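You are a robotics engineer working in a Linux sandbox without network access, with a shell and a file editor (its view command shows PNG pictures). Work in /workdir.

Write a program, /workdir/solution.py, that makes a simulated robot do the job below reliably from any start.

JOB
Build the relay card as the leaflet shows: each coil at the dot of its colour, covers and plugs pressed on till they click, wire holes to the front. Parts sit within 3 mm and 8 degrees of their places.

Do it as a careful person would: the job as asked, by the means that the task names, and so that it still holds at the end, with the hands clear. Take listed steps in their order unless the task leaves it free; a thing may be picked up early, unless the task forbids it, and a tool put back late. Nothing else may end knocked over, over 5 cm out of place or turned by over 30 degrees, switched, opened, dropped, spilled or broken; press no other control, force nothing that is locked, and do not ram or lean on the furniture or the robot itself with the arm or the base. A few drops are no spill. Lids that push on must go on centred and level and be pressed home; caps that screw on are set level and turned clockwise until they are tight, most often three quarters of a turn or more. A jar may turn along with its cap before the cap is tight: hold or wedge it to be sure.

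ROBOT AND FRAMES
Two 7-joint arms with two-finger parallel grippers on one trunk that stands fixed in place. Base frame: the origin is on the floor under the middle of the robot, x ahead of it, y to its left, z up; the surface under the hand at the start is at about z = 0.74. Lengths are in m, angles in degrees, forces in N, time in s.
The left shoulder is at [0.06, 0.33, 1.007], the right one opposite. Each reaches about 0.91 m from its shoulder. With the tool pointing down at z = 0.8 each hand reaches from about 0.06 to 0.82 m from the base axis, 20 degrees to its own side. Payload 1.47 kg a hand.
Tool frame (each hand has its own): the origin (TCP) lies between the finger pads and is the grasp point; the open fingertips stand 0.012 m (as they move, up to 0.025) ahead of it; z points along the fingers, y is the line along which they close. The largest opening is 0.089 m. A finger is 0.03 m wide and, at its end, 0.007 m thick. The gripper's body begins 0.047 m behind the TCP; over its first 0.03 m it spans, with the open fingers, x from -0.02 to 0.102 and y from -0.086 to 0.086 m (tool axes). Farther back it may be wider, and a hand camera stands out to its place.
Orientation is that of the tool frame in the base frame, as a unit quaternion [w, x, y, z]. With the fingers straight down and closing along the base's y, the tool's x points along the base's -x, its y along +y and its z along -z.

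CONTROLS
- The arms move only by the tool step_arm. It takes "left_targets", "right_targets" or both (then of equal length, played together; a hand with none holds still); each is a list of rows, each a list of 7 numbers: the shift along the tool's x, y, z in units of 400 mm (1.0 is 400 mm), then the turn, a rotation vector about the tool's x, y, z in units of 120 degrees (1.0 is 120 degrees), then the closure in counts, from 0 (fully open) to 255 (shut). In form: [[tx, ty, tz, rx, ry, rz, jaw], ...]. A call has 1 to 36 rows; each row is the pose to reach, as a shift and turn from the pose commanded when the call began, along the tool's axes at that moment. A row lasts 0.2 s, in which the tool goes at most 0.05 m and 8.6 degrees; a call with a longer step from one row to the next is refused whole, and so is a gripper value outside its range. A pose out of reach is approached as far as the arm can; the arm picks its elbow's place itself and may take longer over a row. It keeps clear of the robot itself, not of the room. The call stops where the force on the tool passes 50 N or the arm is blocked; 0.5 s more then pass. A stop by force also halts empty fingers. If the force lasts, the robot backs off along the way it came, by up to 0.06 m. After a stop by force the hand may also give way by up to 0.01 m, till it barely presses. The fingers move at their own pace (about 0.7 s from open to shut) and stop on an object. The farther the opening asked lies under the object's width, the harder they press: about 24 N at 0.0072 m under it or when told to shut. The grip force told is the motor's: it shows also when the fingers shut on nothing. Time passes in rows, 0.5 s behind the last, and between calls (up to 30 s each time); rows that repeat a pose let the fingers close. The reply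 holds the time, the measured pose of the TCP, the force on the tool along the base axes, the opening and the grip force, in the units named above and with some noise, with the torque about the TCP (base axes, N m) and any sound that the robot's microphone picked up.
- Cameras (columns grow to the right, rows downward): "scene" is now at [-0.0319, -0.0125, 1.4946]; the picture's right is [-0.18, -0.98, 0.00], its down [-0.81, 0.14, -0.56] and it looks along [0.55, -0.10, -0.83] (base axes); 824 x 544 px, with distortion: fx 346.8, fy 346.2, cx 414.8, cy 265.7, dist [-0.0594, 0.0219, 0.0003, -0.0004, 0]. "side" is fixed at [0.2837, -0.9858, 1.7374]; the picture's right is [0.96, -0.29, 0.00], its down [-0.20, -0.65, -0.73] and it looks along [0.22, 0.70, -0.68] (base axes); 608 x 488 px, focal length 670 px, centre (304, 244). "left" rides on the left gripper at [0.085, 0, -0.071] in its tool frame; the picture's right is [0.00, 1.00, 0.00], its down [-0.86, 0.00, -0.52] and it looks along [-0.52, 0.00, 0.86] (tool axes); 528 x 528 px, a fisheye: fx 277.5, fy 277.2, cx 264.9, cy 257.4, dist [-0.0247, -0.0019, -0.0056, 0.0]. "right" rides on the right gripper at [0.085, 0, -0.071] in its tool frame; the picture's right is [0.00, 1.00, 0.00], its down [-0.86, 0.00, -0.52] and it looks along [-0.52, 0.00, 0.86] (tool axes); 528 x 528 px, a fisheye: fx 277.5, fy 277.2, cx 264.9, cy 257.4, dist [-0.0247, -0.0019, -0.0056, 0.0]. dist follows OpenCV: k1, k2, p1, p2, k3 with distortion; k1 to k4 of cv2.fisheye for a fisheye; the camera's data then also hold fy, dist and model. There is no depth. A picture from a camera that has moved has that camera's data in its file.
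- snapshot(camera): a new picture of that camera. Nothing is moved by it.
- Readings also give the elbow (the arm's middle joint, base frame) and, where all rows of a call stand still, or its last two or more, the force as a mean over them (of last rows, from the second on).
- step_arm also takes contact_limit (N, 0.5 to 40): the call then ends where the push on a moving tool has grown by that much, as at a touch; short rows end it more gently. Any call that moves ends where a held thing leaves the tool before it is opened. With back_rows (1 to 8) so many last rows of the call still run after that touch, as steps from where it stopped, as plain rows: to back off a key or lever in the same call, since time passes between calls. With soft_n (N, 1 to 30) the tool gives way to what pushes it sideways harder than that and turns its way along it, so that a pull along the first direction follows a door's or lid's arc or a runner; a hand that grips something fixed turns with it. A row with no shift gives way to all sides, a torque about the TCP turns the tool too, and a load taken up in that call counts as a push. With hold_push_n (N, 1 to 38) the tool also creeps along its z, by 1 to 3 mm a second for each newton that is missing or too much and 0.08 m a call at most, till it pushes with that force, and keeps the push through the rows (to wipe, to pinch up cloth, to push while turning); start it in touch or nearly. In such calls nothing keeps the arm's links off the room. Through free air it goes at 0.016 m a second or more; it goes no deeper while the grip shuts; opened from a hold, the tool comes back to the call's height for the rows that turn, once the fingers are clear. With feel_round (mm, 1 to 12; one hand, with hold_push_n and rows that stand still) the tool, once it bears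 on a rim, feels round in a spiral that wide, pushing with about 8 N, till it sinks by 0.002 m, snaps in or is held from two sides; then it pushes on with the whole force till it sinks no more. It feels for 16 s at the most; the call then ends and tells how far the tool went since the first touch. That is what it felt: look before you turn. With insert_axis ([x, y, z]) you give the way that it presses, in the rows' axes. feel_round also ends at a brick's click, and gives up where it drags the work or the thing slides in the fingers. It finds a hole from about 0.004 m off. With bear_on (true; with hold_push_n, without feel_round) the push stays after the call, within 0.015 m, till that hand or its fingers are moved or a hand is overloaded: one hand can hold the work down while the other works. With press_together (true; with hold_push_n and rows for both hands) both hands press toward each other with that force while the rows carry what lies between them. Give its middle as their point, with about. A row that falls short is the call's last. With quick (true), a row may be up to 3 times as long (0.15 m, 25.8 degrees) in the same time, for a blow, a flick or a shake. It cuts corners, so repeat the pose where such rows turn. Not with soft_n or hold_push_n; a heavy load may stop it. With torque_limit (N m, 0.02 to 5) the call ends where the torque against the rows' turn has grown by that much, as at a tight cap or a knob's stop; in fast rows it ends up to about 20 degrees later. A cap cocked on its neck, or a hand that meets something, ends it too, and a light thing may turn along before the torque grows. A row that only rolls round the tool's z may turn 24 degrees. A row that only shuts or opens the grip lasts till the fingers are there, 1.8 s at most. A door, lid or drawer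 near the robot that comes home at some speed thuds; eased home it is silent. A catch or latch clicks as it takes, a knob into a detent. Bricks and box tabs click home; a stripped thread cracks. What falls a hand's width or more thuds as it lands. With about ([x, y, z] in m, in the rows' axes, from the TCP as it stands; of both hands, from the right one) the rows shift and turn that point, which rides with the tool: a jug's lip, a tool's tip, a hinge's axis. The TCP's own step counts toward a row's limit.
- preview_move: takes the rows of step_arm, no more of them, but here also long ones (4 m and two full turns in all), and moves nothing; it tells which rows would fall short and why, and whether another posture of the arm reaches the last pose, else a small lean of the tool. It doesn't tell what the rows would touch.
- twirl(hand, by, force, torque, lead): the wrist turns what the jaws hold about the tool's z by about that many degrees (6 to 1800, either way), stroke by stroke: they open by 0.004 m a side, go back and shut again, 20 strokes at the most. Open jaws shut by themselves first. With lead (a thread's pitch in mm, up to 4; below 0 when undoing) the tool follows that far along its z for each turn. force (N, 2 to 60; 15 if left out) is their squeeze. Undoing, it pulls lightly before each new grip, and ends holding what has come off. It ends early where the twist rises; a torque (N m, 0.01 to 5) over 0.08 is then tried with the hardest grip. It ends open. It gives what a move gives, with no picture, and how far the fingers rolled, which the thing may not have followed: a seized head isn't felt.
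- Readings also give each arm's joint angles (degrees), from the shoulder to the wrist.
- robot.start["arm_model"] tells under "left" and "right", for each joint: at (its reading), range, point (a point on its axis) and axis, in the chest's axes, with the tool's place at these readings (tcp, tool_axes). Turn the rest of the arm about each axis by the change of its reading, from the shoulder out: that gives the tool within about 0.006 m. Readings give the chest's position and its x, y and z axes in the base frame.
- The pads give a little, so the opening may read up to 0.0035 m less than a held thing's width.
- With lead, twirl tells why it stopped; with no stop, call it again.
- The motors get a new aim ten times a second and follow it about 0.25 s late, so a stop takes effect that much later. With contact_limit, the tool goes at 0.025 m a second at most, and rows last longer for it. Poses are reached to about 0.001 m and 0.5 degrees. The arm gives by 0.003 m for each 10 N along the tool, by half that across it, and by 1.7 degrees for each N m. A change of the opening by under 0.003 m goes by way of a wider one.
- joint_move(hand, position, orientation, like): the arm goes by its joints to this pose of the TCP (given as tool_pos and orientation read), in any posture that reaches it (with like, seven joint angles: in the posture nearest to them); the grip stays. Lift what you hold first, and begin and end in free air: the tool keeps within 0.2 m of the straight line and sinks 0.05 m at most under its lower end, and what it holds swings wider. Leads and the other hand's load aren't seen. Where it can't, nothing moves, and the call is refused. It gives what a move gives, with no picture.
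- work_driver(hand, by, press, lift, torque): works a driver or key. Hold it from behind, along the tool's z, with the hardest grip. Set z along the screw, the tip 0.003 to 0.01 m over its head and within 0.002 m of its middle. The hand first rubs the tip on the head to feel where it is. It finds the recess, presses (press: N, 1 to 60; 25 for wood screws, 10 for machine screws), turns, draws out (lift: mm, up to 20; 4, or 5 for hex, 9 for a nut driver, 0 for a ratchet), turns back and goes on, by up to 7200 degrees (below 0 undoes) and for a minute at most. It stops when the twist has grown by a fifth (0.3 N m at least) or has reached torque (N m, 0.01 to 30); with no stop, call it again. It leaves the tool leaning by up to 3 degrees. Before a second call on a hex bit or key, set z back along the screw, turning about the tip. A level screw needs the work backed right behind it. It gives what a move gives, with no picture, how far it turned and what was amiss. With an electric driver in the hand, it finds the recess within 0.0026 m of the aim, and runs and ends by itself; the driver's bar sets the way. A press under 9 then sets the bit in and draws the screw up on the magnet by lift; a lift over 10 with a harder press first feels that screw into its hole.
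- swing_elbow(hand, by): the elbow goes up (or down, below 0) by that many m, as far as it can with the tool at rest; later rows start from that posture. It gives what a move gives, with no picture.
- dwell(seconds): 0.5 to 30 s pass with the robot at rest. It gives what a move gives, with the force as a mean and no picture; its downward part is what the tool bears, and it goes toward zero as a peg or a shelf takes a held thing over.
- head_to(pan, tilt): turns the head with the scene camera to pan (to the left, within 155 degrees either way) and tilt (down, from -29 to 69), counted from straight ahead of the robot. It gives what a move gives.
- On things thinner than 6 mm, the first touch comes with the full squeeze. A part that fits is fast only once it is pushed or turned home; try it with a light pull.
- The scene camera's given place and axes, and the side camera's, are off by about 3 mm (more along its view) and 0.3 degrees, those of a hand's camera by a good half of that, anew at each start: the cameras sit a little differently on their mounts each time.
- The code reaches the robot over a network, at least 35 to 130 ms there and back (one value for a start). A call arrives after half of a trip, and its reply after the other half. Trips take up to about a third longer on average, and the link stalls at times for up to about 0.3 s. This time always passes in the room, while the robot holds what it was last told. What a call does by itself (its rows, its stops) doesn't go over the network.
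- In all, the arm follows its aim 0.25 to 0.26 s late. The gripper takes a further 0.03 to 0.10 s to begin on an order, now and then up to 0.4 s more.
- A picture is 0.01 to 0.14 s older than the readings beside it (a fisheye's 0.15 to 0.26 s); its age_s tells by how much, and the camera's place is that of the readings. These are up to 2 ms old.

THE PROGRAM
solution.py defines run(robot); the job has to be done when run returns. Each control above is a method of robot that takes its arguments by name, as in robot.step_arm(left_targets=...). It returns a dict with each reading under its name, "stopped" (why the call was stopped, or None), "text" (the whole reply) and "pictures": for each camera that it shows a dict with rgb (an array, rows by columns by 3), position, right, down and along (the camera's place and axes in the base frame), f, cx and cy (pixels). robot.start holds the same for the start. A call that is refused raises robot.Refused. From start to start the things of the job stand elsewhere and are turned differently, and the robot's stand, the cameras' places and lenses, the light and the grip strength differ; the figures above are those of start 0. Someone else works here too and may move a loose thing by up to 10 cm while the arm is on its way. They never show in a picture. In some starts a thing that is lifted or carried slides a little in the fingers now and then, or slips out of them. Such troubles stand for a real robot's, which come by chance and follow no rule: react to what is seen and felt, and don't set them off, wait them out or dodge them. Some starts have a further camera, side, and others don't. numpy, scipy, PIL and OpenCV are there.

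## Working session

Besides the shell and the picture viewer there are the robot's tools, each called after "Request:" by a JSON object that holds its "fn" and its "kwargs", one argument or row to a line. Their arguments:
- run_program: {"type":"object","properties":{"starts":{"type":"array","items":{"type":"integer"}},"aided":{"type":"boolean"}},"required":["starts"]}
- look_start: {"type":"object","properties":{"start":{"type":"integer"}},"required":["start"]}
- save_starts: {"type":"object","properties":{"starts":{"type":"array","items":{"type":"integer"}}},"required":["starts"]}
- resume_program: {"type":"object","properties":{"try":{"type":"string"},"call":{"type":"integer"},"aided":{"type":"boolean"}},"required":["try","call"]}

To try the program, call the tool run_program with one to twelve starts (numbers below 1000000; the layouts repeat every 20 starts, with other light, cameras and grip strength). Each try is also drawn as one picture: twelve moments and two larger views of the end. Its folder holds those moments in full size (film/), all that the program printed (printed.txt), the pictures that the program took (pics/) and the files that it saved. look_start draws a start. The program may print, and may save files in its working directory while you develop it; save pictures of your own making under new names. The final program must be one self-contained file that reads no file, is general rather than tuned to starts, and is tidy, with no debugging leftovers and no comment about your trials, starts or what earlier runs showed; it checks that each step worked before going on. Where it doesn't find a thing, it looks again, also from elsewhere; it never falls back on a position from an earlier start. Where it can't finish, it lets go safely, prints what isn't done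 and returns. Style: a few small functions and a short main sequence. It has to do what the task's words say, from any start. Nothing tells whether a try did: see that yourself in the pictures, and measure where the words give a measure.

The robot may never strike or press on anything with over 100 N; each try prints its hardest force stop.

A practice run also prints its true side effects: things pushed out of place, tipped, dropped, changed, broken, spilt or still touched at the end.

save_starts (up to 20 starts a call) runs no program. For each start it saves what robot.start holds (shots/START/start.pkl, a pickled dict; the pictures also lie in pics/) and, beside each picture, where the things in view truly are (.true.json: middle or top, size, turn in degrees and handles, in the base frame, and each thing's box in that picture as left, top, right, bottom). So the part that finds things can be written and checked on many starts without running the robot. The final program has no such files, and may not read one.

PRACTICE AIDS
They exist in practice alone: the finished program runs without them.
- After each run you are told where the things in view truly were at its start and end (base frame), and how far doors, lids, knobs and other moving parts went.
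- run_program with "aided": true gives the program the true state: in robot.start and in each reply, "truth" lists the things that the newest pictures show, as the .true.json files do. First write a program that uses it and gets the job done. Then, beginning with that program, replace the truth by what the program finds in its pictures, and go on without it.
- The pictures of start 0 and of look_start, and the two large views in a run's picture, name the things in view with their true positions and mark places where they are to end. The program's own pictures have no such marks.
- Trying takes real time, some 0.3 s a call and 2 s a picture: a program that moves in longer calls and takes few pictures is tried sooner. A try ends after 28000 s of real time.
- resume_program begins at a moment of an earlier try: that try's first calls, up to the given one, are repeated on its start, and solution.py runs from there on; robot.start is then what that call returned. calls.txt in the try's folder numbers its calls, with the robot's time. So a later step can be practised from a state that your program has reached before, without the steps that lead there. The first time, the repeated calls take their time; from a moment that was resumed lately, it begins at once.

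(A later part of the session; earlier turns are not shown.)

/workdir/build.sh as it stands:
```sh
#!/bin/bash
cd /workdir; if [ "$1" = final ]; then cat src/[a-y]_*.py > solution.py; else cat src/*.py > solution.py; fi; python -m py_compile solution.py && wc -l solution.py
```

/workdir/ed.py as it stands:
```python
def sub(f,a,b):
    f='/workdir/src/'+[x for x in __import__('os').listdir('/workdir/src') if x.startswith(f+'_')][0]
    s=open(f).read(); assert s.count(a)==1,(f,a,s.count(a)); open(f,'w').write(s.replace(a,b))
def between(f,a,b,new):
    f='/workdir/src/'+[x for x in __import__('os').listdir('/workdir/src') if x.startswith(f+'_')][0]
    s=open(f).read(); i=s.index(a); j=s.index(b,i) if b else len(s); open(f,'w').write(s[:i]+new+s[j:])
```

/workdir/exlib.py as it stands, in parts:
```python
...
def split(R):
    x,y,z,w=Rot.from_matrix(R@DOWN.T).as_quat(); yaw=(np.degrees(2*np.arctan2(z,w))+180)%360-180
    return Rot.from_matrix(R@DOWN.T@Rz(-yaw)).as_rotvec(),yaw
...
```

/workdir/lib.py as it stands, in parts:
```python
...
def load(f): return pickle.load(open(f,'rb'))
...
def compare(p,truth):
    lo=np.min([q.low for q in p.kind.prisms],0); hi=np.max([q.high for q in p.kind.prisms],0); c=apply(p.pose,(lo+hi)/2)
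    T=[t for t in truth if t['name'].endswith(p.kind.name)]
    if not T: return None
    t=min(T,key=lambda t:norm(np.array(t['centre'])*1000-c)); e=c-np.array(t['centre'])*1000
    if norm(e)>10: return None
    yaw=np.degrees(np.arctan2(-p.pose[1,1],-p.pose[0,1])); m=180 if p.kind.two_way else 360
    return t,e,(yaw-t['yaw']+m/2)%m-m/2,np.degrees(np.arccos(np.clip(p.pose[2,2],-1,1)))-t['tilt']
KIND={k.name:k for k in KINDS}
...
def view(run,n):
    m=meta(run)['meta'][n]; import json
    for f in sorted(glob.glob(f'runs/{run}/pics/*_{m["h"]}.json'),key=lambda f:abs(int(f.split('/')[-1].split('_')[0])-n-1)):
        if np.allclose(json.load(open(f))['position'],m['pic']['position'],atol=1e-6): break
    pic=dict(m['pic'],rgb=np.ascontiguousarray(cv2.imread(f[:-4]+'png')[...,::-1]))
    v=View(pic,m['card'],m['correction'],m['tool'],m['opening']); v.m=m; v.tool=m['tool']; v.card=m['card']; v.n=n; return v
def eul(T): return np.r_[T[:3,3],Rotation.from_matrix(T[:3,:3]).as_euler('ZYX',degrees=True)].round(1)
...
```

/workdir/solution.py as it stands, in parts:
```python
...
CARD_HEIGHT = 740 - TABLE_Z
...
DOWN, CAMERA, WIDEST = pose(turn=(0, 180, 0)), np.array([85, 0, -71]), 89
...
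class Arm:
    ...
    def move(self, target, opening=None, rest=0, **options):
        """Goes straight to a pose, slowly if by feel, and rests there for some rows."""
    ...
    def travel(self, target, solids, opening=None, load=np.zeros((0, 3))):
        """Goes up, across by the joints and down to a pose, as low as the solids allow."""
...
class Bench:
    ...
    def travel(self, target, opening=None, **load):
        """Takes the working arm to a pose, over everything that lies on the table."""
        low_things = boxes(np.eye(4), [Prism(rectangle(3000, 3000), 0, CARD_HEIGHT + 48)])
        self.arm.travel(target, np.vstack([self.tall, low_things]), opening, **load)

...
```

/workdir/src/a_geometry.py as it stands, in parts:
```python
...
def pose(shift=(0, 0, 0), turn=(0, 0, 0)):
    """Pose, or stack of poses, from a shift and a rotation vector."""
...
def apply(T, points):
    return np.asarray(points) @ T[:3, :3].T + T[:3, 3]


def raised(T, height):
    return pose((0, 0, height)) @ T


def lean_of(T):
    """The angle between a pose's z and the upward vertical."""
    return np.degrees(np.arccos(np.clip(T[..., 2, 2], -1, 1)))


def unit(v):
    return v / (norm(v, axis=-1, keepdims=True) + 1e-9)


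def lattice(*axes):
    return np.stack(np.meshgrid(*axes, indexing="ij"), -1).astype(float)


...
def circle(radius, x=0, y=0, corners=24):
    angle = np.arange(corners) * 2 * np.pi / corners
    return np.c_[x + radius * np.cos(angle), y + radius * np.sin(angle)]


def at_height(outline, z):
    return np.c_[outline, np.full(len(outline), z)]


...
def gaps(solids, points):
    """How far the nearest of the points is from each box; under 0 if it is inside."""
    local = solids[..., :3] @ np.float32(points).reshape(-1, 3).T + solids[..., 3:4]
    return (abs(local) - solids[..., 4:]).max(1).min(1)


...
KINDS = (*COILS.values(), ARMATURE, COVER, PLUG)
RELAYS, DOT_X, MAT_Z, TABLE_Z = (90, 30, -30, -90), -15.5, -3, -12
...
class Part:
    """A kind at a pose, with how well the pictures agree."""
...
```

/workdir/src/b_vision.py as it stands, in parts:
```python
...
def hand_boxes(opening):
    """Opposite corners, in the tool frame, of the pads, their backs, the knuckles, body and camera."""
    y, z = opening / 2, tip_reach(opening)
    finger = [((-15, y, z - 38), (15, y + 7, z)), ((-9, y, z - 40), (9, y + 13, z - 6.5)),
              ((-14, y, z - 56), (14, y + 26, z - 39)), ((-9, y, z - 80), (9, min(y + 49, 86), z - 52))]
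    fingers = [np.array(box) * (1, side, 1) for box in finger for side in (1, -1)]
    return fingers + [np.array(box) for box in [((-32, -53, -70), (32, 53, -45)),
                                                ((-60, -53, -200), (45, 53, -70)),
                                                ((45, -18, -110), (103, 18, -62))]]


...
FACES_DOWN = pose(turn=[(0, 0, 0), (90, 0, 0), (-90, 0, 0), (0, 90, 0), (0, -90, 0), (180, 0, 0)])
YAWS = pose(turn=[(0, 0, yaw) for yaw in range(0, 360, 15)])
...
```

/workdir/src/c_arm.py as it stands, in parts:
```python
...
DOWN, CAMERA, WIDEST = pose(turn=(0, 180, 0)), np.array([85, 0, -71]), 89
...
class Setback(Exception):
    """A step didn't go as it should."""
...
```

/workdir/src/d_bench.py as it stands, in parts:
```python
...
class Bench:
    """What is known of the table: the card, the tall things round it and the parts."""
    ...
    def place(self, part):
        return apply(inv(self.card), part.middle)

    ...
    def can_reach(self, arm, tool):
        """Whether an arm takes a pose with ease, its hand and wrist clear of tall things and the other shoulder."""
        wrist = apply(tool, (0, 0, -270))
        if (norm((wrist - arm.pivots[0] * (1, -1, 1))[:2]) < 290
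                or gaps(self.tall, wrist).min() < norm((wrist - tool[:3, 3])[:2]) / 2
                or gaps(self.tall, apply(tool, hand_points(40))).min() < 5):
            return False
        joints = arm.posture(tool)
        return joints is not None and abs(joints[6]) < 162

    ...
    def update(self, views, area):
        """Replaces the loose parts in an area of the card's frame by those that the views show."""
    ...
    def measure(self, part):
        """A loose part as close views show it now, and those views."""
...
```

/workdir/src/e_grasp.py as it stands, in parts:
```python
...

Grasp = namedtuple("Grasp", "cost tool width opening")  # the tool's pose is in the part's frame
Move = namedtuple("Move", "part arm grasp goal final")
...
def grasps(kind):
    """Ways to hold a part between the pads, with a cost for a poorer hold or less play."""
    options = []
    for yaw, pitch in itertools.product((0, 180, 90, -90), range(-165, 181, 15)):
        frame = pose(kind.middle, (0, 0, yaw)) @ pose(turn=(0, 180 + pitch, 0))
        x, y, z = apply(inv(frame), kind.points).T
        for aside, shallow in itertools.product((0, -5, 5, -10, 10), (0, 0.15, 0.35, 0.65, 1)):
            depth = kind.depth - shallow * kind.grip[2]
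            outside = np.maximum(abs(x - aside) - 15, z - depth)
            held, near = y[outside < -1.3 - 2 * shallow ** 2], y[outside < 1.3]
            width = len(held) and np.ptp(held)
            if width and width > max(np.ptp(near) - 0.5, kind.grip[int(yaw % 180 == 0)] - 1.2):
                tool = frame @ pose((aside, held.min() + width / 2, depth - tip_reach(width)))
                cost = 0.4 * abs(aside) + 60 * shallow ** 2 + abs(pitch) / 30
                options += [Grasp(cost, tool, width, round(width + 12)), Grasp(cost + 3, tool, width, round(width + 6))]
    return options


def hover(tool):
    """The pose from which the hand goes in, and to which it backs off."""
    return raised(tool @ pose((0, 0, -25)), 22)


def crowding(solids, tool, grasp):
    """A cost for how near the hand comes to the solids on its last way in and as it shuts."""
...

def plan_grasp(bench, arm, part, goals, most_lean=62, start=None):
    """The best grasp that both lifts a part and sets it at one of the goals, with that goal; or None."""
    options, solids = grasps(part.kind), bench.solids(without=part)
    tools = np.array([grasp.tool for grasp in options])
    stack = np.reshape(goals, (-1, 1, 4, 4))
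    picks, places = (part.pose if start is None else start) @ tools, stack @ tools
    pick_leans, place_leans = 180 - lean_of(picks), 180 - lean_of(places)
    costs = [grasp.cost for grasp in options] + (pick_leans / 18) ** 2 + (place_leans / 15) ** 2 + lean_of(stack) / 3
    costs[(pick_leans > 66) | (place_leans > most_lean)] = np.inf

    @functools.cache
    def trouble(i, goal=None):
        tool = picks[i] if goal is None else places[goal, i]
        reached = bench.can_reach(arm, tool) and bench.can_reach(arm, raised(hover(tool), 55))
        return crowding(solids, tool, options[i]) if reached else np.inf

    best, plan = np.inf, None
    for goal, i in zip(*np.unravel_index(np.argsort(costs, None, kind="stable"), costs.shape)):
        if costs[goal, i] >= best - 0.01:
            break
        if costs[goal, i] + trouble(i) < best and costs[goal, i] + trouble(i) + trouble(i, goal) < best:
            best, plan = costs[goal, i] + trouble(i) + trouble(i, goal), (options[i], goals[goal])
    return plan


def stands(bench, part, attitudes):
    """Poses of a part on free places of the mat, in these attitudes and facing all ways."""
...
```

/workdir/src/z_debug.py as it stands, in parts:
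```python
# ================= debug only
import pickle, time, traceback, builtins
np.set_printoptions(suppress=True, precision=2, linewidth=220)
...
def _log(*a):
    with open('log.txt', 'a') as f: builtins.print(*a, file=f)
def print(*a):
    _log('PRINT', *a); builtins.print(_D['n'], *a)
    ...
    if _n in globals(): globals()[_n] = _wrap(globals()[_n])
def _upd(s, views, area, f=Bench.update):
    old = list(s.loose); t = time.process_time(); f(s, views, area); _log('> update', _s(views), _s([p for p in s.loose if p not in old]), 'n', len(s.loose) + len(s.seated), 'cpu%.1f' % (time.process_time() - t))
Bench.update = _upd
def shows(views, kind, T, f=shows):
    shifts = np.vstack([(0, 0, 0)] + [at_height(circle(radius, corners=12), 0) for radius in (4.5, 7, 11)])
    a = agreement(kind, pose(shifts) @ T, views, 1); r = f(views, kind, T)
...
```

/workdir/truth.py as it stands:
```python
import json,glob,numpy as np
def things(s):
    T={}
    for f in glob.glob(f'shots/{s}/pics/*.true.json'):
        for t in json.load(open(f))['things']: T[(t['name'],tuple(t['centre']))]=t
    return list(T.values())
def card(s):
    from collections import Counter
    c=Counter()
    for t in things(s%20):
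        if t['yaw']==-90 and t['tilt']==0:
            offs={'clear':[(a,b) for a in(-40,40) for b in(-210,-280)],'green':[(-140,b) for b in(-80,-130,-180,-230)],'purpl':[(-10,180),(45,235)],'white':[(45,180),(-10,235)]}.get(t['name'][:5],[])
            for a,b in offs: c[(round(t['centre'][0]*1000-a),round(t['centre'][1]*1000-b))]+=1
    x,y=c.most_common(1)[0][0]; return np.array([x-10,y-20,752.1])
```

```bash
cd /workdir && python - <<'E'
from ed import *
between('e','def plan_grasp',None,'''def stands(bench, part, attitudes=None):
    """Poses of a part on free places of the mat, facing all ways: upright, or in the given attitudes."""
    attitudes = pose(turn=part.kind.set_down) if attitudes is None else attitudes
    resting = [raised(T, -apply(T, part.kind.edges)[:, 2].min()) for T in attitudes @ pose(-part.kind.middle)]
    solids = bench.solids(without=part)
    disc = np.vstack([at_height(circle(r), 3) for r in np.linspace(1, part.kind.grip.max() / 2 + 20, 8)])
    free = [spot for spot in lattice(range(-155, 80, 20), range(-270, 280, 20), [MAT_Z]).reshape(-1, 3)
            if gaps(solids, apply(bench.card, spot + disc)).min() > 1]
    best = [spot for y in (10, -90, 110) for spot in sorted(free, key=lambda spot: norm(spot - (-130, y, 0)))[:1]]
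    return [bench.card @ pose(spot) @ yaw @ T for spot in best for T in resting for yaw in YAWS[::3]]


def plan_grasp(bench, arm, part, start, goals, most_lean=62):
    """The best grasp that lifts a part from a pose and sets it at one of the goals, with that goal; or None."""
    options, solids = grasps(part.kind), bench.solids(without=part)
    poses = np.array([*goals, start])[:, None]
    tools = poses @ [grasp.tool for grasp in options]
    leans = 180 - lean_of(tools)
    costs = [grasp.cost for grasp in options] + (leans[-1] / 18) ** 2 + ((leans / 15) ** 2 + lean_of(poses) / 3)[:-1]
    costs[(leans[-1] > 66) | (leans[:-1] > most_lean)] = np.inf

    @functools.cache
    def reached(at, i):
        return bench.can_reach(arm, tools[at, i]) and bench.can_reach(arm, raised(hover(tools[at, i]), 55))

    @functools.cache
    def trouble(at, i):
        return crowding(solids, tools[at, i], options[i]) if reached(at, options[i].like) else np.inf

    @functools.cache
    def leads_on(goal):
        return lean_of(goals[goal]) < 45 or any(plan_grasp(bench, other, part, goals[goal], stands(bench, part))
                                                for other in bench.arms)

    best, plan = np.inf, None
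    for goal, i in zip(*np.unravel_index(np.argsort(costs.round(2), None, kind="stable"), costs.shape)):
        cost = costs[goal, i]
        if cost >= best:
            break
        if cost + trouble(-1, i) < best and cost + trouble(-1, i) + trouble(goal, i) < best and leads_on(goal):
            best, plan = cost + trouble(-1, i) + trouble(goal, i) - 0.1 * len(goals), (options[i], goals[goal])
    return plan


def plan_move(bench, parts, seat):
    """The most direct move toward a seat: into it, else upright on the mat, else laid so that it can be stood up.

    If none of the parts can be gripped, the move takes a neighbour out of the way.
    """
    if not parts:
        raise Setback(f"no {seat.kind.name} is in sight")
    seats = [seat.pose, seat.pose @ pose(turn=(0, 0, 180))][:1 + seat.kind.two_way]
    neighbours = [other for other in bench.loose if 0 < norm(other.middle - parts[0].middle) < 65]
    for part, goals in itertools.chain(((part, seats) for part in parts),
                                       ((part, stands(bench, part)) for part in parts),
                                       ((part, stands(bench, part, FACES_DOWN[1:5])) for part in parts),
                                       ((part, stands(bench, part)) for part in neighbours)):
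        for arm in sorted(bench.arms, key=lambda arm: -arm.side * bench.place(part)[1]):
            plan = plan_grasp(bench, arm, part, part.pose, goals, 20 if goals is seats else 62)
            if plan:
                return Move(part, arm, *plan, goals is seats)
    raise Setback(f"there is no room to grip the {seat.kind.name}")


''')
sub('e','"cost tool width opening")  # the tool\'s pose is in the part\'s frame','"cost tool width opening like")')
sub('e','''a poorer hold or less play."""''','''a poorer hold or less play.

    The tool's pose is in the part's frame; like is the index of the first grasp with the same attitude.
    """''')
sub('e','''        x, y, z = apply(inv(frame), kind.points).T
''','''        (x, y, z), like = apply(inv(frame), kind.points).T, len(options)
''')
sub('e','''                options += [Grasp(cost, tool, width, round(width + 12)), Grasp(cost + 3, tool, width, round(width + 6))]
''','''                options += [Grasp(cost + 6 - play / 2, tool, width, round(width + play), like) for play in (12, 6)]
''')
sub('d','''                or gaps(self.tall, wrist).min() <''','''                or gaps(self.tall, wrist)[2:].min(initial=999) <''')
sub('d','< 290','< 280')
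sub('d','< 162','< 165')
E
(timeout 550 python t_plan.py 1 8 0 > o1.txt 2>&1 &  timeout 550 python t_plan.py 2 18 19 > o2.txt 2>&1; wait); cat o1.txt o2.txt
```

```text
8 purple coil 74 -113 90 r0/0>89 r45/45>0 l0/0>0 t4
8 armature -211 152 110 l4/14>89 l14/50>24 l0/0>0 t2
8 armature -178 -58 146 r25/30>89 l44/19>24 l0/0>0 t1
8 cover -139 150 90 l59/30>0 l0/0>0 t0
8 plug 84 277 90 l44/46>1 l0/0>0 t1
8 plug 81 10 90 l15/15>89 l44/46>1 l0/0>0 t3
0 purple coil -78 -263 90 r30/30>89 l59/30>0 l0/0>0 t4
0 armature 13 -211 180 r0/0>0 NB r0/0>0 NB r0/0>0 NB r30/59>89 l44/19>24 LOOP t9
0 armature -161 -251 110 r35/50>24 l0/0>0 t1
0 cover 47 226 90 l0/0>89 l45/45>0 l0/0>0 t1
0 plug -218 87 90 l44/43>1 l0/0>0 t1
0 plug -22 183 90 l30/60>1 l0/0>0 t1
18 white coil -162 -267 90 r45/45>0 l0/0>0 t1
18 armature -86 102 146 l10/45>89 l44/19>24 l0/0>0 t2
18 armature 80 110 110 l4/15>89 l44/19>24 l0/0>0 t3
18 cover -162 -92 90 r30/59>0 l0/0>0 t1
18 plug -74 116 90 l45/43>1 l0/0>0 t2
   SHORT right [  71.    3.   -6.  149. -148.   34.  164.] [294.9  79.9 791.3  45.  -60.  180. ]
18 plug -188 -179 180 r30/59>89 l44/46>1 l0/0>0 t6
19 purple coil -153 -240 90 r0/0>89 l44/45>0 l0/0>0 t4
19 armature -36 160 180 l59/30>89 l30/34>24 l0/0>0 t4
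19 armature -167 -191 110 r34/50>24 l0/0>0 t3
19 cover -185 -288 90 r45/45>0 l15/15>0 t1
19 plug -64 262 90 l45/45>1 l0/0>0 t1
19 plug 79 -164 90 r30/60>1 l0/0>0 t1
```

```bash
cd /workdir && python - <<'E'
from ed import *
sub('e','- 0.1 * len(goals)','- 0.5')
sub('b','((45, -18, -110), (103, 18, -62))','((45, -19, -110), (105, 19, -59))')
between('z','def _upd','Bench.update = _upd','''def _upd(s, views, area, f=Bench.update):
    old = list(s.loose); t = time.process_time(); f(s, views, area); new = [p for p in s.loose if p not in old]
    _D['events'].append(('update', [v.n for v in views], area, [(p.kind.name, p.pose, p.score) for p in new], None))
    _log('> update', _s(views), _s(new), 'n', len(s.loose) + len(s.seated), 'cpu%.1f' % (time.process_time() - t))
''')
sub('z','import pickle, time, traceback, builtins','import pickle, time, traceback, builtins, warnings\nwarnings.simplefilter("ignore")')
E
cat > t_upd.py <<'E'
"""replays updates: t_upd.py close|survey RUN..."""
import os; os.environ['OMP_NUM_THREADS']=os.environ['OPENBLAS_NUM_THREADS']='1'
from lib import *
import sys,re
cv2.setNumThreads(1)
class R: start=load('shots/8/start.pkl'); Refused=Exception
mode=sys.argv[1]
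for run in sys.argv[2:]:
    run,*only=run.split(':'); N=bad=0; t0=time.time(); lows=[]; errs=[]
    for l in open(f'runs/{run}/log.txt'):
        if not l.startswith('> update'): continue
        ns=list(map(int,re.findall(r'v(\d+)',l)))
        if (len(ns)>2)!=(mode=='survey') or only and str(ns[0]) not in only: continue
        V=[view(run,n) for n in ns]; m=V[-1].m; b=Bench(R); b.card=V[0].card; side=1 if m['h']=='left' else -1
        b.seats=[Part(k,np.eye(4)) for k in KINDS for _ in range(2 if 'coil' in k.name else 4)]
        b.seated=[Part(KIND[k],T) for k,T in m['seated']]; b.loose=[Part(KIND[k],T,0.7) for k,T in m['loose']]
        if mode=='survey': area=[(-270,210),sorted((-20*side,440*side))]; b.loose=[]
        else:
            c=np.mean([apply(v.tool,CAMERA) for v in V],0)-80*unit(V[0].tool[:3,0]*(1,1,0)); x,y,_=apply(inv(b.card),c); area=[(x-55,x+55),(y-55,y+55)]
        old=list(b.loose)
        if mode=='survey': b.update(V,area); new=b.loose
        else:
            b.look_at=lambda *a:V; p=min(b.loose,key=lambda p:norm((p.middle-c)[:2]))
            try: b.measure(p)
            except Setback: pass
            new=[p for p in b.loose if p not in old]
        truth=list({(t['name'],tuple(t['centre'])):t for v in V for t in v.m['truth']}.values()); hit=[]
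        for p in new:
            r=compare(p,truth); N+=1
            if not r: print(run,ns[0],'FALSE',p.kind.name,eul(inv(b.card)@p.pose),round(p.score,2)); continue
            hit.append(r[0]); lows.append((round(float(p.score),2),p.kind.name[:3])); errs.append(norm(r[1][:2]))
            if norm(r[1])>3.5 or abs(r[3])>7 or (r[0]['tilt']<40 and abs(r[2])>8): print(run,ns[0],'OFF',p.kind.name,eul(inv(b.card)@p.pose),round(p.score,2),r[1].round(1),round(r[2]),'tilt',r[0]['tilt'],'yaw',r[0]['yaw'])
        for t in truth:
            c2=np.array(t['centre'])*1000; q=apply(inv(b.card),c2)
            if t not in hit and all(lo+12<u<hi-12 for u,(lo,hi) in zip(q,area)) and all(norm(c2-p.middle)>10 or not t['name'].endswith(p.kind.name) for p in b.seated+new): print(run,ns[0],'MISS',t['name'],q.round(),t['tilt'])
    print(run,N,'fits; lowest',sorted(lows)[:5],'xy err',np.percentile(errs,[50,90,100]).round(1),'t%.0f'%(time.time()-t0),flush=True)
E
(timeout 570 python t_upd.py close 007_start8 > o1.txt 2>&1 &  timeout 570 python t_upd.py close 007_start1 007_start0 > o2.txt 2>&1; timeout 300 python t_upd.py survey 007_start8:35:55 >> o2.txt 2>&1;  wait); cat o1.txt o2.txt
```

```text
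007_start8 852 MISS green terminal plug [-112.  -22.    3.] 90
Traceback (most recent call last):
  File "/workdir/t_upd.py", line 23, in <module>
    b.look_at=lambda *a:V; p=min(b.loose,key=lambda p:norm((p.middle-c)[:2]))
                             ~~~^^^^^^^^^^^^^^^^^^^^^^^^^^^^^^^^^^^^^^^^^^^^^
ValueError: min() iterable argument is empty
007_start1 110 MISS white coil [ -0. 255.   6.] 0
007_start1 37 fits; lowest [(0.83, 'pur'), (0.91, 'plu'), (0.94, 'pur'), (0.95, 'plu'), (0.95, 'pur')] xy err [0.6 1.  1.5] t105
007_start0 33 fits; lowest [(0.8, 'cov'), (0.81, 'plu'), (0.87, 'plu'), (0.89, 'plu'), (0.93, 'cov')] xy err [1.  1.3 1.3] t83
007_start8 16 fits; lowest [(0.79, 'pur'), (0.84, 'plu'), (0.88, 'cov'), (0.9, 'plu'), (0.91, 'arm')] xy err [1.  1.3 2. ] t47
```

```bash
cd /workdir && cat > stress.py <<'E'

# ================= stress only: lets parts fall on the way, to practise the recovery
_S = dict(rng=None, n=0)
def insert(bench, kind, held, seat, f=insert):
    if _S['rng'] is None:
        r = _S['rng'] = np.random.default_rng(int(abs(bench.robot.start['left_tool_pos'][0]) * 1e4)); _S['when'] = {r.integers(0, 4), r.integers(4, 6), r.integers(6, 8), r.integers(8, 12), r.integers(12, 16)}
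    r, arm = _S['rng'], bench.arm
    if len(bench.seated) in _S['when']:
        _S['when'].remove(len(bench.seated))
        for _ in range(30):
            a = r.uniform(0.2, 1.0); p = (1 - a) * (arm.tool @ held)[:3, 3] + a * seat[:3, 3]
            T = pose(turn=(0, 0, r.uniform(0, 360))) @ pose(turn=(0, r.choice([0, 20, 40, 55]), 0)) @ DOWN @ held
            T[:3, 3] = 0; T[:3, 3] = p[0], p[1], CARD_HEIGHT + 58 - apply(T, kind.edges)[:, 2].min()
            if bench.can_reach(arm, T @ inv(held)):
                bench.travel(T @ inv(held), load=apply(held, kind.points)); arm.move(arm.aim, 60)
                raise Setback('STRESS drop ' + kind.name)
    return f(bench, kind, held, seat)
E
./build.sh && cat stress.py >> solution.py
```

```text
1180 solution.py
```

Request:
{"fn": "run_program", "kwargs": {
  "starts": [23,24,27,29,32,33,36,38,39],
  "aided": true
}}

```text
start 23: the program did not end by itself; ended at 89 s after 50 calls; force stops 0; side effects: none; picture: runs/009_start23/film.png
truly, at the start (base frame, m): white coil middle [0.545, 0.23, 0.758], turned -90.0 degrees; relay armature middle [0.319, 0.064, 0.755], turned -35.0 degrees; purple coil middle [0.545, 0.285, 0.758], turned -90.0 degrees; relay armature middle [0.608, 0.318, 0.746], turned -31.0 degrees; purple coil middle [0.49, 0.23, 0.758], turned -90.0 degrees; relay armature middle [0.318, -0.056, 0.755], turned -160.0 degrees; white coil middle [0.49, 0.285, 0.758], turned -90.0 degrees; relay armature middle [0.318, 0.343, 0.751], turned -71.0 degrees; clear relay cover middle [0.54, -0.16, 0.77], turned -90.0 degrees; green terminal plug middle [0.36, -0.03, 0.761], turned -90.0 degrees; clear relay cover middle [0.54, -0.23, 0.77], turned -90.0 degrees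; green terminal plug middle [0.36, -0.08, 0.761], turned -90.0 degrees; clear relay cover middle [0.46, -0.16, 0.77], turned -90.0 degrees; green terminal plug middle [0.36, -0.13, 0.761], turned -90.0 degrees; clear relay cover middle [0.46, -0.23, 0.77], turned -90.0 degrees; green terminal plug middle [0.36, -0.18, 0.761], turned -90.0 degrees
truly, at the end (base frame, m): white coil middle [0.545, 0.23, 0.758], turned -90.0 degrees; relay armature middle [0.319, 0.064, 0.755], turned -35.0 degrees; purple coil middle [0.545, 0.285, 0.758], turned -90.0 degrees; relay armature middle [0.608, 0.318, 0.746], turned -31.0 degrees; purple coil middle [0.49, 0.23, 0.758], turned -90.0 degrees; relay armature middle [0.318, -0.056, 0.755], turned -160.0 degrees; white coil middle [0.49, 0.285, 0.758], turned -90.0 degrees; relay armature middle [0.318, 0.343, 0.751], turned -71.0 degrees; clear relay cover middle [0.54, -0.16, 0.77], turned -90.0 degrees; green terminal plug middle [0.36, -0.03, 0.761], turned -90.0 degrees; clear relay cover middle [0.54, -0.23, 0.77], turned -90.0 degrees; green terminal plug middle [0.36, -0.08, 0.761], turned -90.0 degrees; clear relay cover middle [0.46, -0.16, 0.77], turned -90.0 degrees; green terminal plug middle [0.36, -0.13, 0.761], turned -90.0 degrees; clear relay cover middle [0.46, -0.23, 0.77], turned -90.0 degrees; green terminal plug middle [0.36, -0.18, 0.761], turned -90.0 degrees

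start 24: the program ran to its end; ended at 2183 s after 1010 calls; force stops 0; side effects: none; picture: runs/009_start24/film.png
truly, at the start (base frame, m): white coil middle [0.495, 0.18, 0.758], turned -90.0 degrees; relay armature middle [0.282, -0.022, 0.755], turned 35.0 degrees; purple coil middle [0.495, 0.235, 0.758], turned -90.0 degrees; relay armature middle [0.324, 0.151, 0.755], turned 56.0 degrees; purple coil middle [0.419, 0.173, 0.758], turned 40.0 degrees; relay armature middle [0.357, 0.243, 0.759], turned -155.0 degrees; white coil middle [0.44, 0.235, 0.758], turned -90.0 degrees; relay armature middle [0.246, 0.28, 0.751], turned 79.0 degrees; clear relay cover middle [0.49, -0.21, 0.77], turned -90.0 degrees; green terminal plug middle [0.31, -0.08, 0.761], turned -90.0 degrees; clear relay cover middle [0.49, -0.28, 0.77], turned -90.0 degrees; green terminal plug middle [0.31, -0.13, 0.761], turned -90.0 degrees; clear relay cover middle [0.41, -0.21, 0.77], turned -90.0 degrees; green terminal plug middle [0.31, -0.18, 0.761], turned -90.0 degrees; clear relay cover middle [0.41, -0.28, 0.77], turned -90.0 degrees; green terminal plug middle [0.292, -0.246, 0.761], turned 49.0 degrees
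truly, at the end (base frame, m): white coil middle [0.454, 0.07, 0.769], turned 90.0 degrees; relay armature middle [0.46, 0.069, 0.787], turned -90.0 degrees; purple coil middle [0.454, -0.05, 0.769], turned -90.0 degrees; relay armature middle [0.461, -0.05, 0.787], turned -90.0 degrees; purple coil middle [0.454, 0.01, 0.769], turned -90.0 degrees; relay armature middle [0.461, 0.01, 0.787], turned -89.0 degrees; white coil middle [0.454, -0.11, 0.769], turned 90.0 degrees; relay armature middle [0.461, -0.11, 0.787], turned -90.0 degrees; clear relay cover middle [0.459, -0.05, 0.777], turned 90.0 degrees; green terminal plug middle [0.4, 0.07, 0.765], turned -90.0 degrees; clear relay cover middle [0.459, 0.07, 0.777], turned -90.0 degrees; green terminal plug middle [0.4, 0.01, 0.765], turned -91.0 degrees; clear relay cover middle [0.459, 0.01, 0.777], turned 90.0 degrees; green terminal plug middle [0.4, -0.05, 0.765], turned -90.0 degrees; clear relay cover middle [0.459, -0.11, 0.777], turned -90.0 degrees; green terminal plug middle [0.4, -0.111, 0.765], turned -91.0 degrees
115 Setback: STRESS drop purple coil.
268 Setback: STRESS drop armature.
340 Setback: STRESS drop armature.
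454 Setback: the cover is no longer where it was.
497 Setback: the cover is no longer where it was.
540 Setback: the cover is no longer where it was.
637 Setback: STRESS drop cover.
752 Setback: the cover is no longer where it was.
890 Setback: STRESS drop plug.
1010 []

start 27: the program did not end by itself; ended at 72 s after 50 calls; force stops 0; side effects: none; picture: runs/009_start27/film.png
truly, at the start (base frame, m): white coil middle [0.495, 0.18, 0.758], turned -90.0 degrees; relay armature middle [0.314, 0.003, 0.755], turned -82.0 degrees; purple coil middle [0.495, 0.235, 0.758], turned -90.0 degrees; relay armature middle [0.273, 0.122, 0.755], turned 168.0 degrees; purple coil middle [0.44, 0.18, 0.758], turned -90.0 degrees; relay armature middle [0.281, 0.311, 0.746], turned -51.0 degrees; white coil middle [0.44, 0.235, 0.758], turned -90.0 degrees; relay armature middle [0.261, -0.112, 0.755], turned 135.0 degrees; clear relay cover middle [0.49, -0.21, 0.77], turned -90.0 degrees; green terminal plug middle [0.31, -0.08, 0.761], turned -90.0 degrees; clear relay cover middle [0.49, -0.28, 0.77], turned -90.0 degrees; green terminal plug middle [0.324, -0.103, 0.756], turned -162.0 degrees; clear relay cover middle [0.41, -0.21, 0.77], turned -90.0 degrees; green terminal plug middle [0.31, -0.18, 0.761], turned -90.0 degrees; clear relay cover middle [0.41, -0.28, 0.77], turned -90.0 degrees; green terminal plug middle [0.31, -0.23, 0.761], turned -90.0 degrees
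truly, at the end (base frame, m): white coil middle [0.495, 0.18, 0.758], turned -90.0 degrees; relay armature middle [0.314, 0.003, 0.755], turned -82.0 degrees; purple coil middle [0.495, 0.235, 0.758], turned -90.0 degrees; relay armature middle [0.273, 0.122, 0.755], turned 168.0 degrees; purple coil middle [0.44, 0.18, 0.758], turned -90.0 degrees; relay armature middle [0.281, 0.311, 0.746], turned -51.0 degrees; white coil middle [0.44, 0.235, 0.758], turned -90.0 degrees; relay armature middle [0.261, -0.112, 0.755], turned 135.0 degrees; clear relay cover middle [0.49, -0.21, 0.77], turned -90.0 degrees; green terminal plug middle [0.31, -0.08, 0.761], turned -90.0 degrees; clear relay cover middle [0.49, -0.28, 0.77], turned -90.0 degrees; green terminal plug middle [0.324, -0.103, 0.756], turned -162.0 degrees; clear relay cover middle [0.41, -0.21, 0.77], turned -90.0 degrees; green terminal plug middle [0.31, -0.18, 0.761], turned -90.0 degrees; clear relay cover middle [0.41, -0.28, 0.77], turned -90.0 degrees; green terminal plug middle [0.31, -0.23, 0.761], turned -90.0 degrees

start 29: the program ran to its end; ended at 1928 s after 726 calls; force stops 0; side effects: none; picture: runs/009_start29/film.png
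truly, at the start (base frame, m): white coil middle [0.545, 0.18, 0.758], turned -90.0 degrees; relay armature middle [0.293, -0.027, 0.751], turned 36.0 degrees; purple coil middle [0.545, 0.235, 0.758], turned -90.0 degrees; relay armature middle [0.432, 0.173, 0.755], turned 145.0 degrees; purple coil middle [0.49, 0.18, 0.758], turned -90.0 degrees; relay armature middle [0.367, 0.318, 0.746], turned -115.0 degrees; white coil middle [0.47, 0.236, 0.758], turned 152.0 degrees; relay armature middle [0.358, 0.241, 0.761], turned -56.0 degrees; clear relay cover middle [0.54, -0.21, 0.77], turned -90.0 degrees; green terminal plug middle [0.36, -0.08, 0.761], turned -90.0 degrees; clear relay cover middle [0.54, -0.29, 0.77], turned -21.0 degrees; green terminal plug middle [0.36, -0.13, 0.761], turned -90.0 degrees; clear relay cover middle [0.46, -0.21, 0.77], turned -90.0 degrees; green terminal plug middle [0.36, -0.18, 0.761], turned -90.0 degrees; clear relay cover middle [0.46, -0.28, 0.77], turned -90.0 degrees; green terminal plug middle [0.332, -0.224, 0.756], turned -73.0 degrees
truly, at the end (base frame, m): white coil middle [0.504, 0.07, 0.769], turned -90.0 degrees; relay armature middle [0.293, -0.027, 0.751], turned 36.0 degrees; purple coil middle [0.504, 0.01, 0.769], turned 90.0 degrees; relay armature middle [0.432, 0.173, 0.755], turned 145.0 degrees; purple coil middle [0.51, -0.02, 0.766], turned 9.0 degrees; relay armature middle [0.367, 0.318, 0.746], turned -115.0 degrees; white coil middle [0.47, 0.236, 0.758], turned 152.0 degrees; relay armature middle [0.358, 0.241, 0.761], turned -56.0 degrees; clear relay cover middle [0.54, -0.21, 0.77], turned -90.0 degrees; green terminal plug middle [0.36, -0.08, 0.761], turned -90.0 degrees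; clear relay cover middle [0.54, -0.29, 0.77], turned -21.0 degrees; green terminal plug middle [0.36, -0.13, 0.761], turned -90.0 degrees; clear relay cover middle [0.46, -0.21, 0.77], turned -90.0 degrees; green terminal plug middle [0.36, -0.18, 0.761], turned -90.0 degrees; clear relay cover middle [0.46, -0.28, 0.77], turned -90.0 degrees; green terminal plug middle [0.332, -0.224, 0.756], turned -73.0 degrees
139 Setback: STRESS drop purple coil.
184 Setback: no purple coil is in sight.
229 Setback: no purple coil is in sight.
274 Setback: no purple coil is in sight.
319 Setback: no purple coil is in sight.
364 Setback: no purple coil is in sight.
409 Setback: no purple coil is in sight.
454 Setback: no purple coil is in sight.
499 Setback: no purple coil is in sight.
544 Setback: no purple coil is in sight.
589 Setback: no purple coil is in sight.
634 Setback: no purple coil is in sight.
679 Setback: no purple coil is in sight.
724 Setback: no purple coil is in sight.
726 ['purple coil', 'white coil', 'armature', 'armature', 'armature', 'armature', 'cover', 'cover', 'cover', 'cover', 'plug', 'plug', 'plug', 'plug']

start 32: the program ran to its end; ended at 1513 s after 679 calls; force stops 0; side effects: none; picture: runs/009_start32/film.png
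truly, at the start (base frame, m): white coil middle [0.495, 0.08, 0.758], turned -90.0 degrees; relay armature middle [0.226, 0.094, 0.746], turned 90.0 degrees; purple coil middle [0.495, 0.135, 0.758], turned -90.0 degrees; relay armature middle [0.357, 0.191, 0.751], turned 85.0 degrees; purple coil middle [0.424, 0.067, 0.758], turned -152.0 degrees; relay armature middle [0.554, 0.185, 0.75], turned -7.0 degrees; white coil middle [0.44, 0.135, 0.758], turned -90.0 degrees; relay armature middle [0.229, -0.057, 0.746], turned 68.0 degrees; clear relay cover middle [0.49, -0.31, 0.77], turned -90.0 degrees; green terminal plug middle [0.31, -0.18, 0.761], turned -90.0 degrees; clear relay cover middle [0.49, -0.38, 0.77], turned -90.0 degrees; green terminal plug middle [0.31, -0.23, 0.761], turned -90.0 degrees; clear relay cover middle [0.426, -0.3, 0.77], turned -62.0 degrees; green terminal plug middle [0.31, -0.28, 0.761], turned -90.0 degrees; clear relay cover middle [0.41, -0.38, 0.77], turned -90.0 degrees; green terminal plug middle [0.31, -0.33, 0.761], turned -90.0 degrees
truly, at the end (base frame, m): white coil middle [0.454, -0.03, 0.769], turned 90.0 degrees; relay armature middle [0.461, -0.09, 0.787], turned -90.0 degrees; purple coil middle [0.454, -0.15, 0.769], turned -90.0 degrees; relay armature middle [0.474, -0.119, 0.761], turned -89.0 degrees; purple coil middle [0.454, -0.09, 0.769], turned 91.0 degrees; relay armature middle [0.46, -0.151, 0.787], turned -88.0 degrees; white coil middle [0.454, -0.21, 0.769], turned -89.0 degrees; relay armature middle [0.461, -0.031, 0.787], turned -91.0 degrees; clear relay cover middle [0.49, -0.31, 0.77], turned -90.0 degrees; green terminal plug middle [0.31, -0.18, 0.761], turned -90.0 degrees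; clear relay cover middle [0.49, -0.38, 0.77], turned -90.0 degrees; green terminal plug middle [0.31, -0.23, 0.761], turned -90.0 degrees; clear relay cover middle [0.426, -0.3, 0.77], turned -62.0 degrees; green terminal plug middle [0.31, -0.28, 0.761], turned -90.0 degrees; clear relay cover middle [0.41, -0.38, 0.77], turned -90.0 degrees; green terminal plug middle [0.31, -0.33, 0.761], turned -90.0 degrees
129 Setback: STRESS drop purple coil.
279 Setback: STRESS drop armature.
377 Setback: the armature is no longer where it was.
498 Setback: no armature is in sight.
575 Setback: STRESS drop armature.
627 Setback: there is no room to grip the armature.
658 Setback: there is no room to grip the armature.
671 Setback: there is no room to grip the armature.
672 Setback: there is no room to grip the armature.
673 Setback: there is no room to grip the armature.
674 Setback: there is no room to grip the armature.
675 Setback: there is no room to grip the armature.
676 Setback: there is no room to grip the armature.
677 Setback: there is no room to grip the armature.
679 ['armature', 'cover', 'cover', 'cover', 'cover', 'plug', 'plug', 'plug', 'plug']

start 33: the program ran to its end; ended at 446 s after 156 calls; force stops 0; side effects: none; picture: runs/009_start33/film.png
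truly, at the start (base frame, m): white coil middle [0.495, 0.18, 0.758], turned -90.0 degrees; relay armature middle [0.555, 0.243, 0.751], turned -19.0 degrees; purple coil middle [0.495, 0.235, 0.758], turned -90.0 degrees; relay armature middle [0.348, 0.024, 0.755], turned -163.0 degrees; purple coil middle [0.44, 0.18, 0.758], turned -90.0 degrees; relay armature middle [0.527, 0.299, 0.746], turned 104.0 degrees; white coil middle [0.425, 0.22, 0.758], turned -14.0 degrees; relay armature middle [0.269, -0.01, 0.755], turned -54.0 degrees; clear relay cover middle [0.49, -0.21, 0.77], turned -90.0 degrees; green terminal plug middle [0.31, -0.08, 0.761], turned -90.0 degrees; clear relay cover middle [0.49, -0.28, 0.77], turned -90.0 degrees; green terminal plug middle [0.31, -0.13, 0.761], turned -90.0 degrees; clear relay cover middle [0.41, -0.21, 0.77], turned -90.0 degrees; green terminal plug middle [0.329, -0.199, 0.761], turned 175.0 degrees; clear relay cover middle [0.41, -0.28, 0.77], turned -90.0 degrees; green terminal plug middle [0.31, -0.23, 0.761], turned -90.0 degrees
truly, at the end (base frame, m): white coil middle [0.453, 0.07, 0.769], turned 90.0 degrees; relay armature middle [0.555, 0.243, 0.751], turned -18.0 degrees; purple coil middle [0.495, 0.235, 0.758], turned -90.0 degrees; relay armature middle [0.348, 0.024, 0.755], turned -163.0 degrees; purple coil middle [0.458, 0.041, 0.764], turned 169.0 degrees; relay armature middle [0.527, 0.299, 0.746], turned 104.0 degrees; white coil middle [0.425, 0.22, 0.758], turned -14.0 degrees; relay armature middle [0.269, -0.01, 0.755], turned -54.0 degrees; clear relay cover middle [0.49, -0.21, 0.77], turned -90.0 degrees; green terminal plug middle [0.31, -0.08, 0.761], turned -90.0 degrees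; clear relay cover middle [0.49, -0.28, 0.77], turned -90.0 degrees; green terminal plug middle [0.31, -0.13, 0.761], turned -90.0 degrees; clear relay cover middle [0.41, -0.21, 0.77], turned -90.0 degrees; green terminal plug middle [0.329, -0.199, 0.761], turned 175.0 degrees; clear relay cover middle [0.41, -0.28, 0.77], turned -90.0 degrees; green terminal plug middle [0.31, -0.23, 0.761], turned -90.0 degrees
117 Setback: STRESS drop purple coil.
136 Setback: there is no room to grip the purple coil.
143 Setback: there is no room to grip the purple coil.
144 Setback: there is no room to grip the purple coil.
145 Setback: there is no room to grip the purple coil.
146 Setback: there is no room to grip the purple coil.
147 Setback: there is no room to grip the purple coil.
148 Setback: there is no room to grip the purple coil.
149 Setback: there is no room to grip the purple coil.
150 Setback: there is no room to grip the purple coil.
151 Setback: there is no room to grip the purple coil.
152 Setback: there is no room to grip the purple coil.
153 Setback: there is no room to grip the purple coil.
154 Setback: there is no room to grip the purple coil.
156 ['purple coil', 'purple coil', 'white coil', 'armature', 'armature', 'armature', 'armature', 'cover', 'cover', 'cover', 'cover', 'plug', 'plug', 'plug', 'plug']

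start 36: the program ran to its end; ended at 1847 s after 868 calls; force stops 0; side effects: none; picture: runs/009_start36/film.png
truly, at the start (base frame, m): white coil middle [0.601, 0.214, 0.758], turned -149.0 degrees; relay armature middle [0.343, 0.085, 0.746], turned -1.0 degrees; purple coil middle [0.595, 0.285, 0.758], turned -90.0 degrees; relay armature middle [0.678, 0.298, 0.746], turned -49.0 degrees; purple coil middle [0.54, 0.23, 0.758], turned -90.0 degrees; relay armature middle [0.392, 0.35, 0.746], turned 123.0 degrees; white coil middle [0.54, 0.285, 0.758], turned -90.0 degrees; relay armature middle [0.371, 0.202, 0.755], turned -13.0 degrees; clear relay cover middle [0.59, -0.16, 0.77], turned -90.0 degrees; green terminal plug middle [0.423, -0.011, 0.761], turned -58.0 degrees; clear relay cover middle [0.597, -0.241, 0.77], turned 106.0 degrees; green terminal plug middle [0.41, -0.08, 0.761], turned -90.0 degrees; clear relay cover middle [0.51, -0.16, 0.77], turned -90.0 degrees; green terminal plug middle [0.41, -0.13, 0.761], turned -90.0 degrees; clear relay cover middle [0.519, -0.238, 0.77], turned 11.0 degrees; green terminal plug middle [0.41, -0.18, 0.761], turned -90.0 degrees
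truly, at the end (base frame, m): white coil middle [0.554, -0.06, 0.769], turned -90.0 degrees; relay armature middle [0.561, 0.06, 0.787], turned -90.0 degrees; purple coil middle [0.554, 0.06, 0.769], turned -91.0 degrees; relay armature middle [0.561, 0.12, 0.787], turned -90.0 degrees; purple coil middle [0.554, 0.0, 0.769], turned -89.0 degrees; relay armature middle [0.561, -0.06, 0.787], turned -90.0 degrees; white coil middle [0.554, 0.12, 0.769], turned -91.0 degrees; relay armature middle [0.561, -0.001, 0.787], turned -90.0 degrees; clear relay cover middle [0.559, 0.0, 0.777], turned -91.0 degrees; green terminal plug middle [0.423, -0.011, 0.761], turned -58.0 degrees; clear relay cover middle [0.559, 0.06, 0.777], turned -90.0 degrees; green terminal plug middle [0.41, -0.08, 0.761], turned -90.0 degrees; clear relay cover middle [0.651, -0.037, 0.771], turned 91.0 degrees; green terminal plug middle [0.41, -0.13, 0.761], turned -90.0 degrees; clear relay cover middle [0.559, 0.12, 0.777], turned 90.0 degrees; green terminal plug middle [0.41, -0.18, 0.761], turned -90.0 degrees
151 Setback: STRESS drop purple coil.
273 Setback: STRESS drop armature.
345 Setback: STRESS drop armature.
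521 Setback: STRESS drop cover.
564 Setback: the cover is no longer where it was.
607 Setback: the cover is no longer where it was.
791 Setback: the left arm fell short.
830 Setback: no cover is in sight.
855 Setback: there is no room to grip the cover.
862 Setback: there is no room to grip the cover.
863 Setback: there is no room to grip the cover.
864 Setback: there is no room to grip the cover.
865 Setback: there is no room to grip the cover.
866 Setback: there is no room to grip the cover.
868 ['cover', 'plug', 'plug', 'plug', 'plug']

start 38: the program did not end by itself; ended at 70 s after 50 calls; force stops 0; side effects: none; picture: runs/009_start38/film.png
truly, at the start (base frame, m): white coil middle [0.495, 0.28, 0.758], turned -90.0 degrees; relay armature middle [0.251, 0.334, 0.753], turned 105.0 degrees; purple coil middle [0.495, 0.335, 0.758], turned -90.0 degrees; relay armature middle [0.285, 0.291, 0.755], turned 85.0 degrees; purple coil middle [0.44, 0.28, 0.758], turned -90.0 degrees; relay armature middle [0.356, -0.025, 0.755], turned 21.0 degrees; white coil middle [0.44, 0.335, 0.758], turned -90.0 degrees; relay armature middle [0.312, 0.095, 0.755], turned -20.0 degrees; clear relay cover middle [0.474, -0.101, 0.77], turned 0.0 degrees; green terminal plug middle [0.31, 0.02, 0.761], turned -90.0 degrees; clear relay cover middle [0.49, -0.18, 0.77], turned -90.0 degrees; green terminal plug middle [0.31, -0.03, 0.761], turned -90.0 degrees; clear relay cover middle [0.41, -0.11, 0.77], turned -90.0 degrees; green terminal plug middle [0.299, -0.063, 0.761], turned 114.0 degrees; clear relay cover middle [0.41, -0.18, 0.77], turned -90.0 degrees; green terminal plug middle [0.31, -0.13, 0.761], turned -90.0 degrees
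truly, at the end (base frame, m): white coil middle [0.495, 0.28, 0.758], turned -90.0 degrees; relay armature middle [0.251, 0.334, 0.753], turned 105.0 degrees; purple coil middle [0.495, 0.335, 0.758], turned -90.0 degrees; relay armature middle [0.285, 0.291, 0.755], turned 85.0 degrees; purple coil middle [0.44, 0.28, 0.758], turned -90.0 degrees; relay armature middle [0.356, -0.025, 0.755], turned 21.0 degrees; white coil middle [0.44, 0.335, 0.758], turned -90.0 degrees; relay armature middle [0.312, 0.095, 0.755], turned -20.0 degrees; clear relay cover middle [0.474, -0.101, 0.77], turned 0.0 degrees; green terminal plug middle [0.31, 0.02, 0.761], turned -90.0 degrees; clear relay cover middle [0.49, -0.18, 0.77], turned -90.0 degrees; green terminal plug middle [0.31, -0.03, 0.761], turned -90.0 degrees; clear relay cover middle [0.41, -0.11, 0.77], turned -90.0 degrees; green terminal plug middle [0.299, -0.063, 0.761], turned 114.0 degrees; clear relay cover middle [0.41, -0.18, 0.77], turned -90.0 degrees; green terminal plug middle [0.31, -0.13, 0.761], turned -90.0 degrees

start 39: the program ran to its end; ended at 1460 s after 649 calls; force stops 0; side effects: none; picture: runs/009_start39/film.png
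truly, at the start (base frame, m): white coil middle [0.595, 0.08, 0.758], turned -90.0 degrees; relay armature middle [0.483, 0.097, 0.755], turned -95.0 degrees; purple coil middle [0.595, 0.135, 0.758], turned -90.0 degrees; relay armature middle [0.64, -0.177, 0.755], turned -159.0 degrees; purple coil middle [0.54, 0.08, 0.758], turned -90.0 degrees; relay armature middle [0.553, 0.199, 0.75], turned 27.0 degrees; white coil middle [0.54, 0.135, 0.758], turned -90.0 degrees; relay armature middle [0.434, -0.105, 0.755], turned 6.0 degrees; clear relay cover middle [0.59, -0.31, 0.77], turned -90.0 degrees; green terminal plug middle [0.41, -0.18, 0.761], turned -90.0 degrees; clear relay cover middle [0.574, -0.382, 0.77], turned 9.0 degrees; green terminal plug middle [0.41, -0.23, 0.761], turned -90.0 degrees; clear relay cover middle [0.51, -0.31, 0.77], turned -90.0 degrees; green terminal plug middle [0.41, -0.28, 0.761], turned -90.0 degrees; clear relay cover middle [0.51, -0.38, 0.77], turned -90.0 degrees; green terminal plug middle [0.428, -0.314, 0.761], turned -99.0 degrees
truly, at the end (base frame, m): white coil middle [0.554, -0.031, 0.769], turned -90.0 degrees; relay armature middle [0.56, -0.091, 0.787], turned -90.0 degrees; purple coil middle [0.554, -0.15, 0.769], turned 90.0 degrees; relay armature middle [0.56, -0.031, 0.787], turned -90.0 degrees; purple coil middle [0.554, -0.091, 0.769], turned -90.0 degrees; relay armature middle [0.56, -0.151, 0.787], turned -90.0 degrees; white coil middle [0.554, -0.21, 0.769], turned 90.0 degrees; relay armature middle [0.56, -0.211, 0.787], turned -89.0 degrees; clear relay cover middle [0.59, -0.31, 0.77], turned -90.0 degrees; green terminal plug middle [0.41, -0.18, 0.761], turned -90.0 degrees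; clear relay cover middle [0.574, -0.382, 0.77], turned 9.0 degrees; green terminal plug middle [0.41, -0.23, 0.761], turned -90.0 degrees; clear relay cover middle [0.51, -0.31, 0.77], turned -90.0 degrees; green terminal plug middle [0.41, -0.28, 0.761], turned -90.0 degrees; clear relay cover middle [0.51, -0.38, 0.77], turned -90.0 degrees; green terminal plug middle [0.428, -0.314, 0.761], turned -100.0 degrees
172 Setback: STRESS drop white coil.
224 Setback: a place is out of the camera's reach.
225 Setback: a place is out of the camera's reach.
226 Setback: a place is out of the camera's reach.
275 Setback: stopped (left hand): the held thing left the tool; the commanded pose is now the measured one.
376 Setback: a place is out of the camera's reach.
377 Setback: a place is out of the camera's reach.
378 Setback: a place is out of the camera's reach.
379 Setback: a place is out of the camera's reach.
427 Setback: STRESS drop armature.
489 Setback: the armature is no longer where it was.
536 Setback: stopped (right hand): the held thing left the tool; the commanded pose is now the measured one.
604 Setback: the cover is no longer where it was.
647 Setback: the cover is no longer where it was.
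649 ['cover', 'cover', 'cover', 'cover', 'plug', 'plug', 'plug', 'plug']
```

```bash
cd /workdir; free -m; cat /sys/fs/cgroup/memory.max /sys/fs/cgroup/memory.events 2>/dev/null; ls runs/009_start23; cat runs/009_start23/printed.txt; tail -3 runs/009_start23/calls.txt | cut -c1-200; tail -2 runs/009_start23/log.txt; for r in 24 29 32 33 36 39; do grep -m1 '^> update' runs/009_start$r/log.txt | sed 's/.* n / n /'; tail -1 runs/009_start$r/log.txt; done; ls -la --time-style=full-iso runs/009_start23/log.txt runs/009_start2[347]/printed.txt; /usr/bin/time -v python t_upd.py survey 007_start8:35 2>&1 | grep -E "Maximum res|fits"
```

```text
               total        used        free      shared  buff/cache   available
Mem:            3984         308        3714          13         171        3675
Swap:              0           0           0
calls.txt
film
film.png
log.txt
pics
printed.txt
solution.py
48 86.3 s joint_move
49 88.3 s step_arm
50 88.6 s snapshot
  49 88s r s (-150.1 -295.0 124.3|-90.0 0.0 0.0) F [ 0.1  0.  -0.1] w0.0 g18  
  50 snap right
 n 9 cpu79.2
real 4759.539622068405 cpu 689.689331266
 n 9 cpu53.4
real 4443.811469554901 cpu 1173.501500345
 n 8 cpu105.7
real 3665.1617016792297 cpu 658.302840678
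 n 9 cpu47.1
real 1595.7696256637573 cpu 281.604879347
 n 8 cpu45.3
real 4222.478265047073 cpu 597.80092538
 n 10 cpu56.6
real 3446.4303588867188 cpu 591.21291353
-rw-r--r-- 1 agent agent 3676 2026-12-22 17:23:15.610446368 +0000 runs/009_start23/log.txt
-rw-r--r-- 1 agent agent    0 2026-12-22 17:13:17.742473217 +0000 runs/009_start23/printed.txt
-rw-r--r-- 1 agent agent  379 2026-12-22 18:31:43.625128456 +0000 runs/009_start24/printed.txt
-rw-r--r-- 1 agent agent    0 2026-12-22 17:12:15.950775755 +0000 runs/009_start27/printed.txt
```

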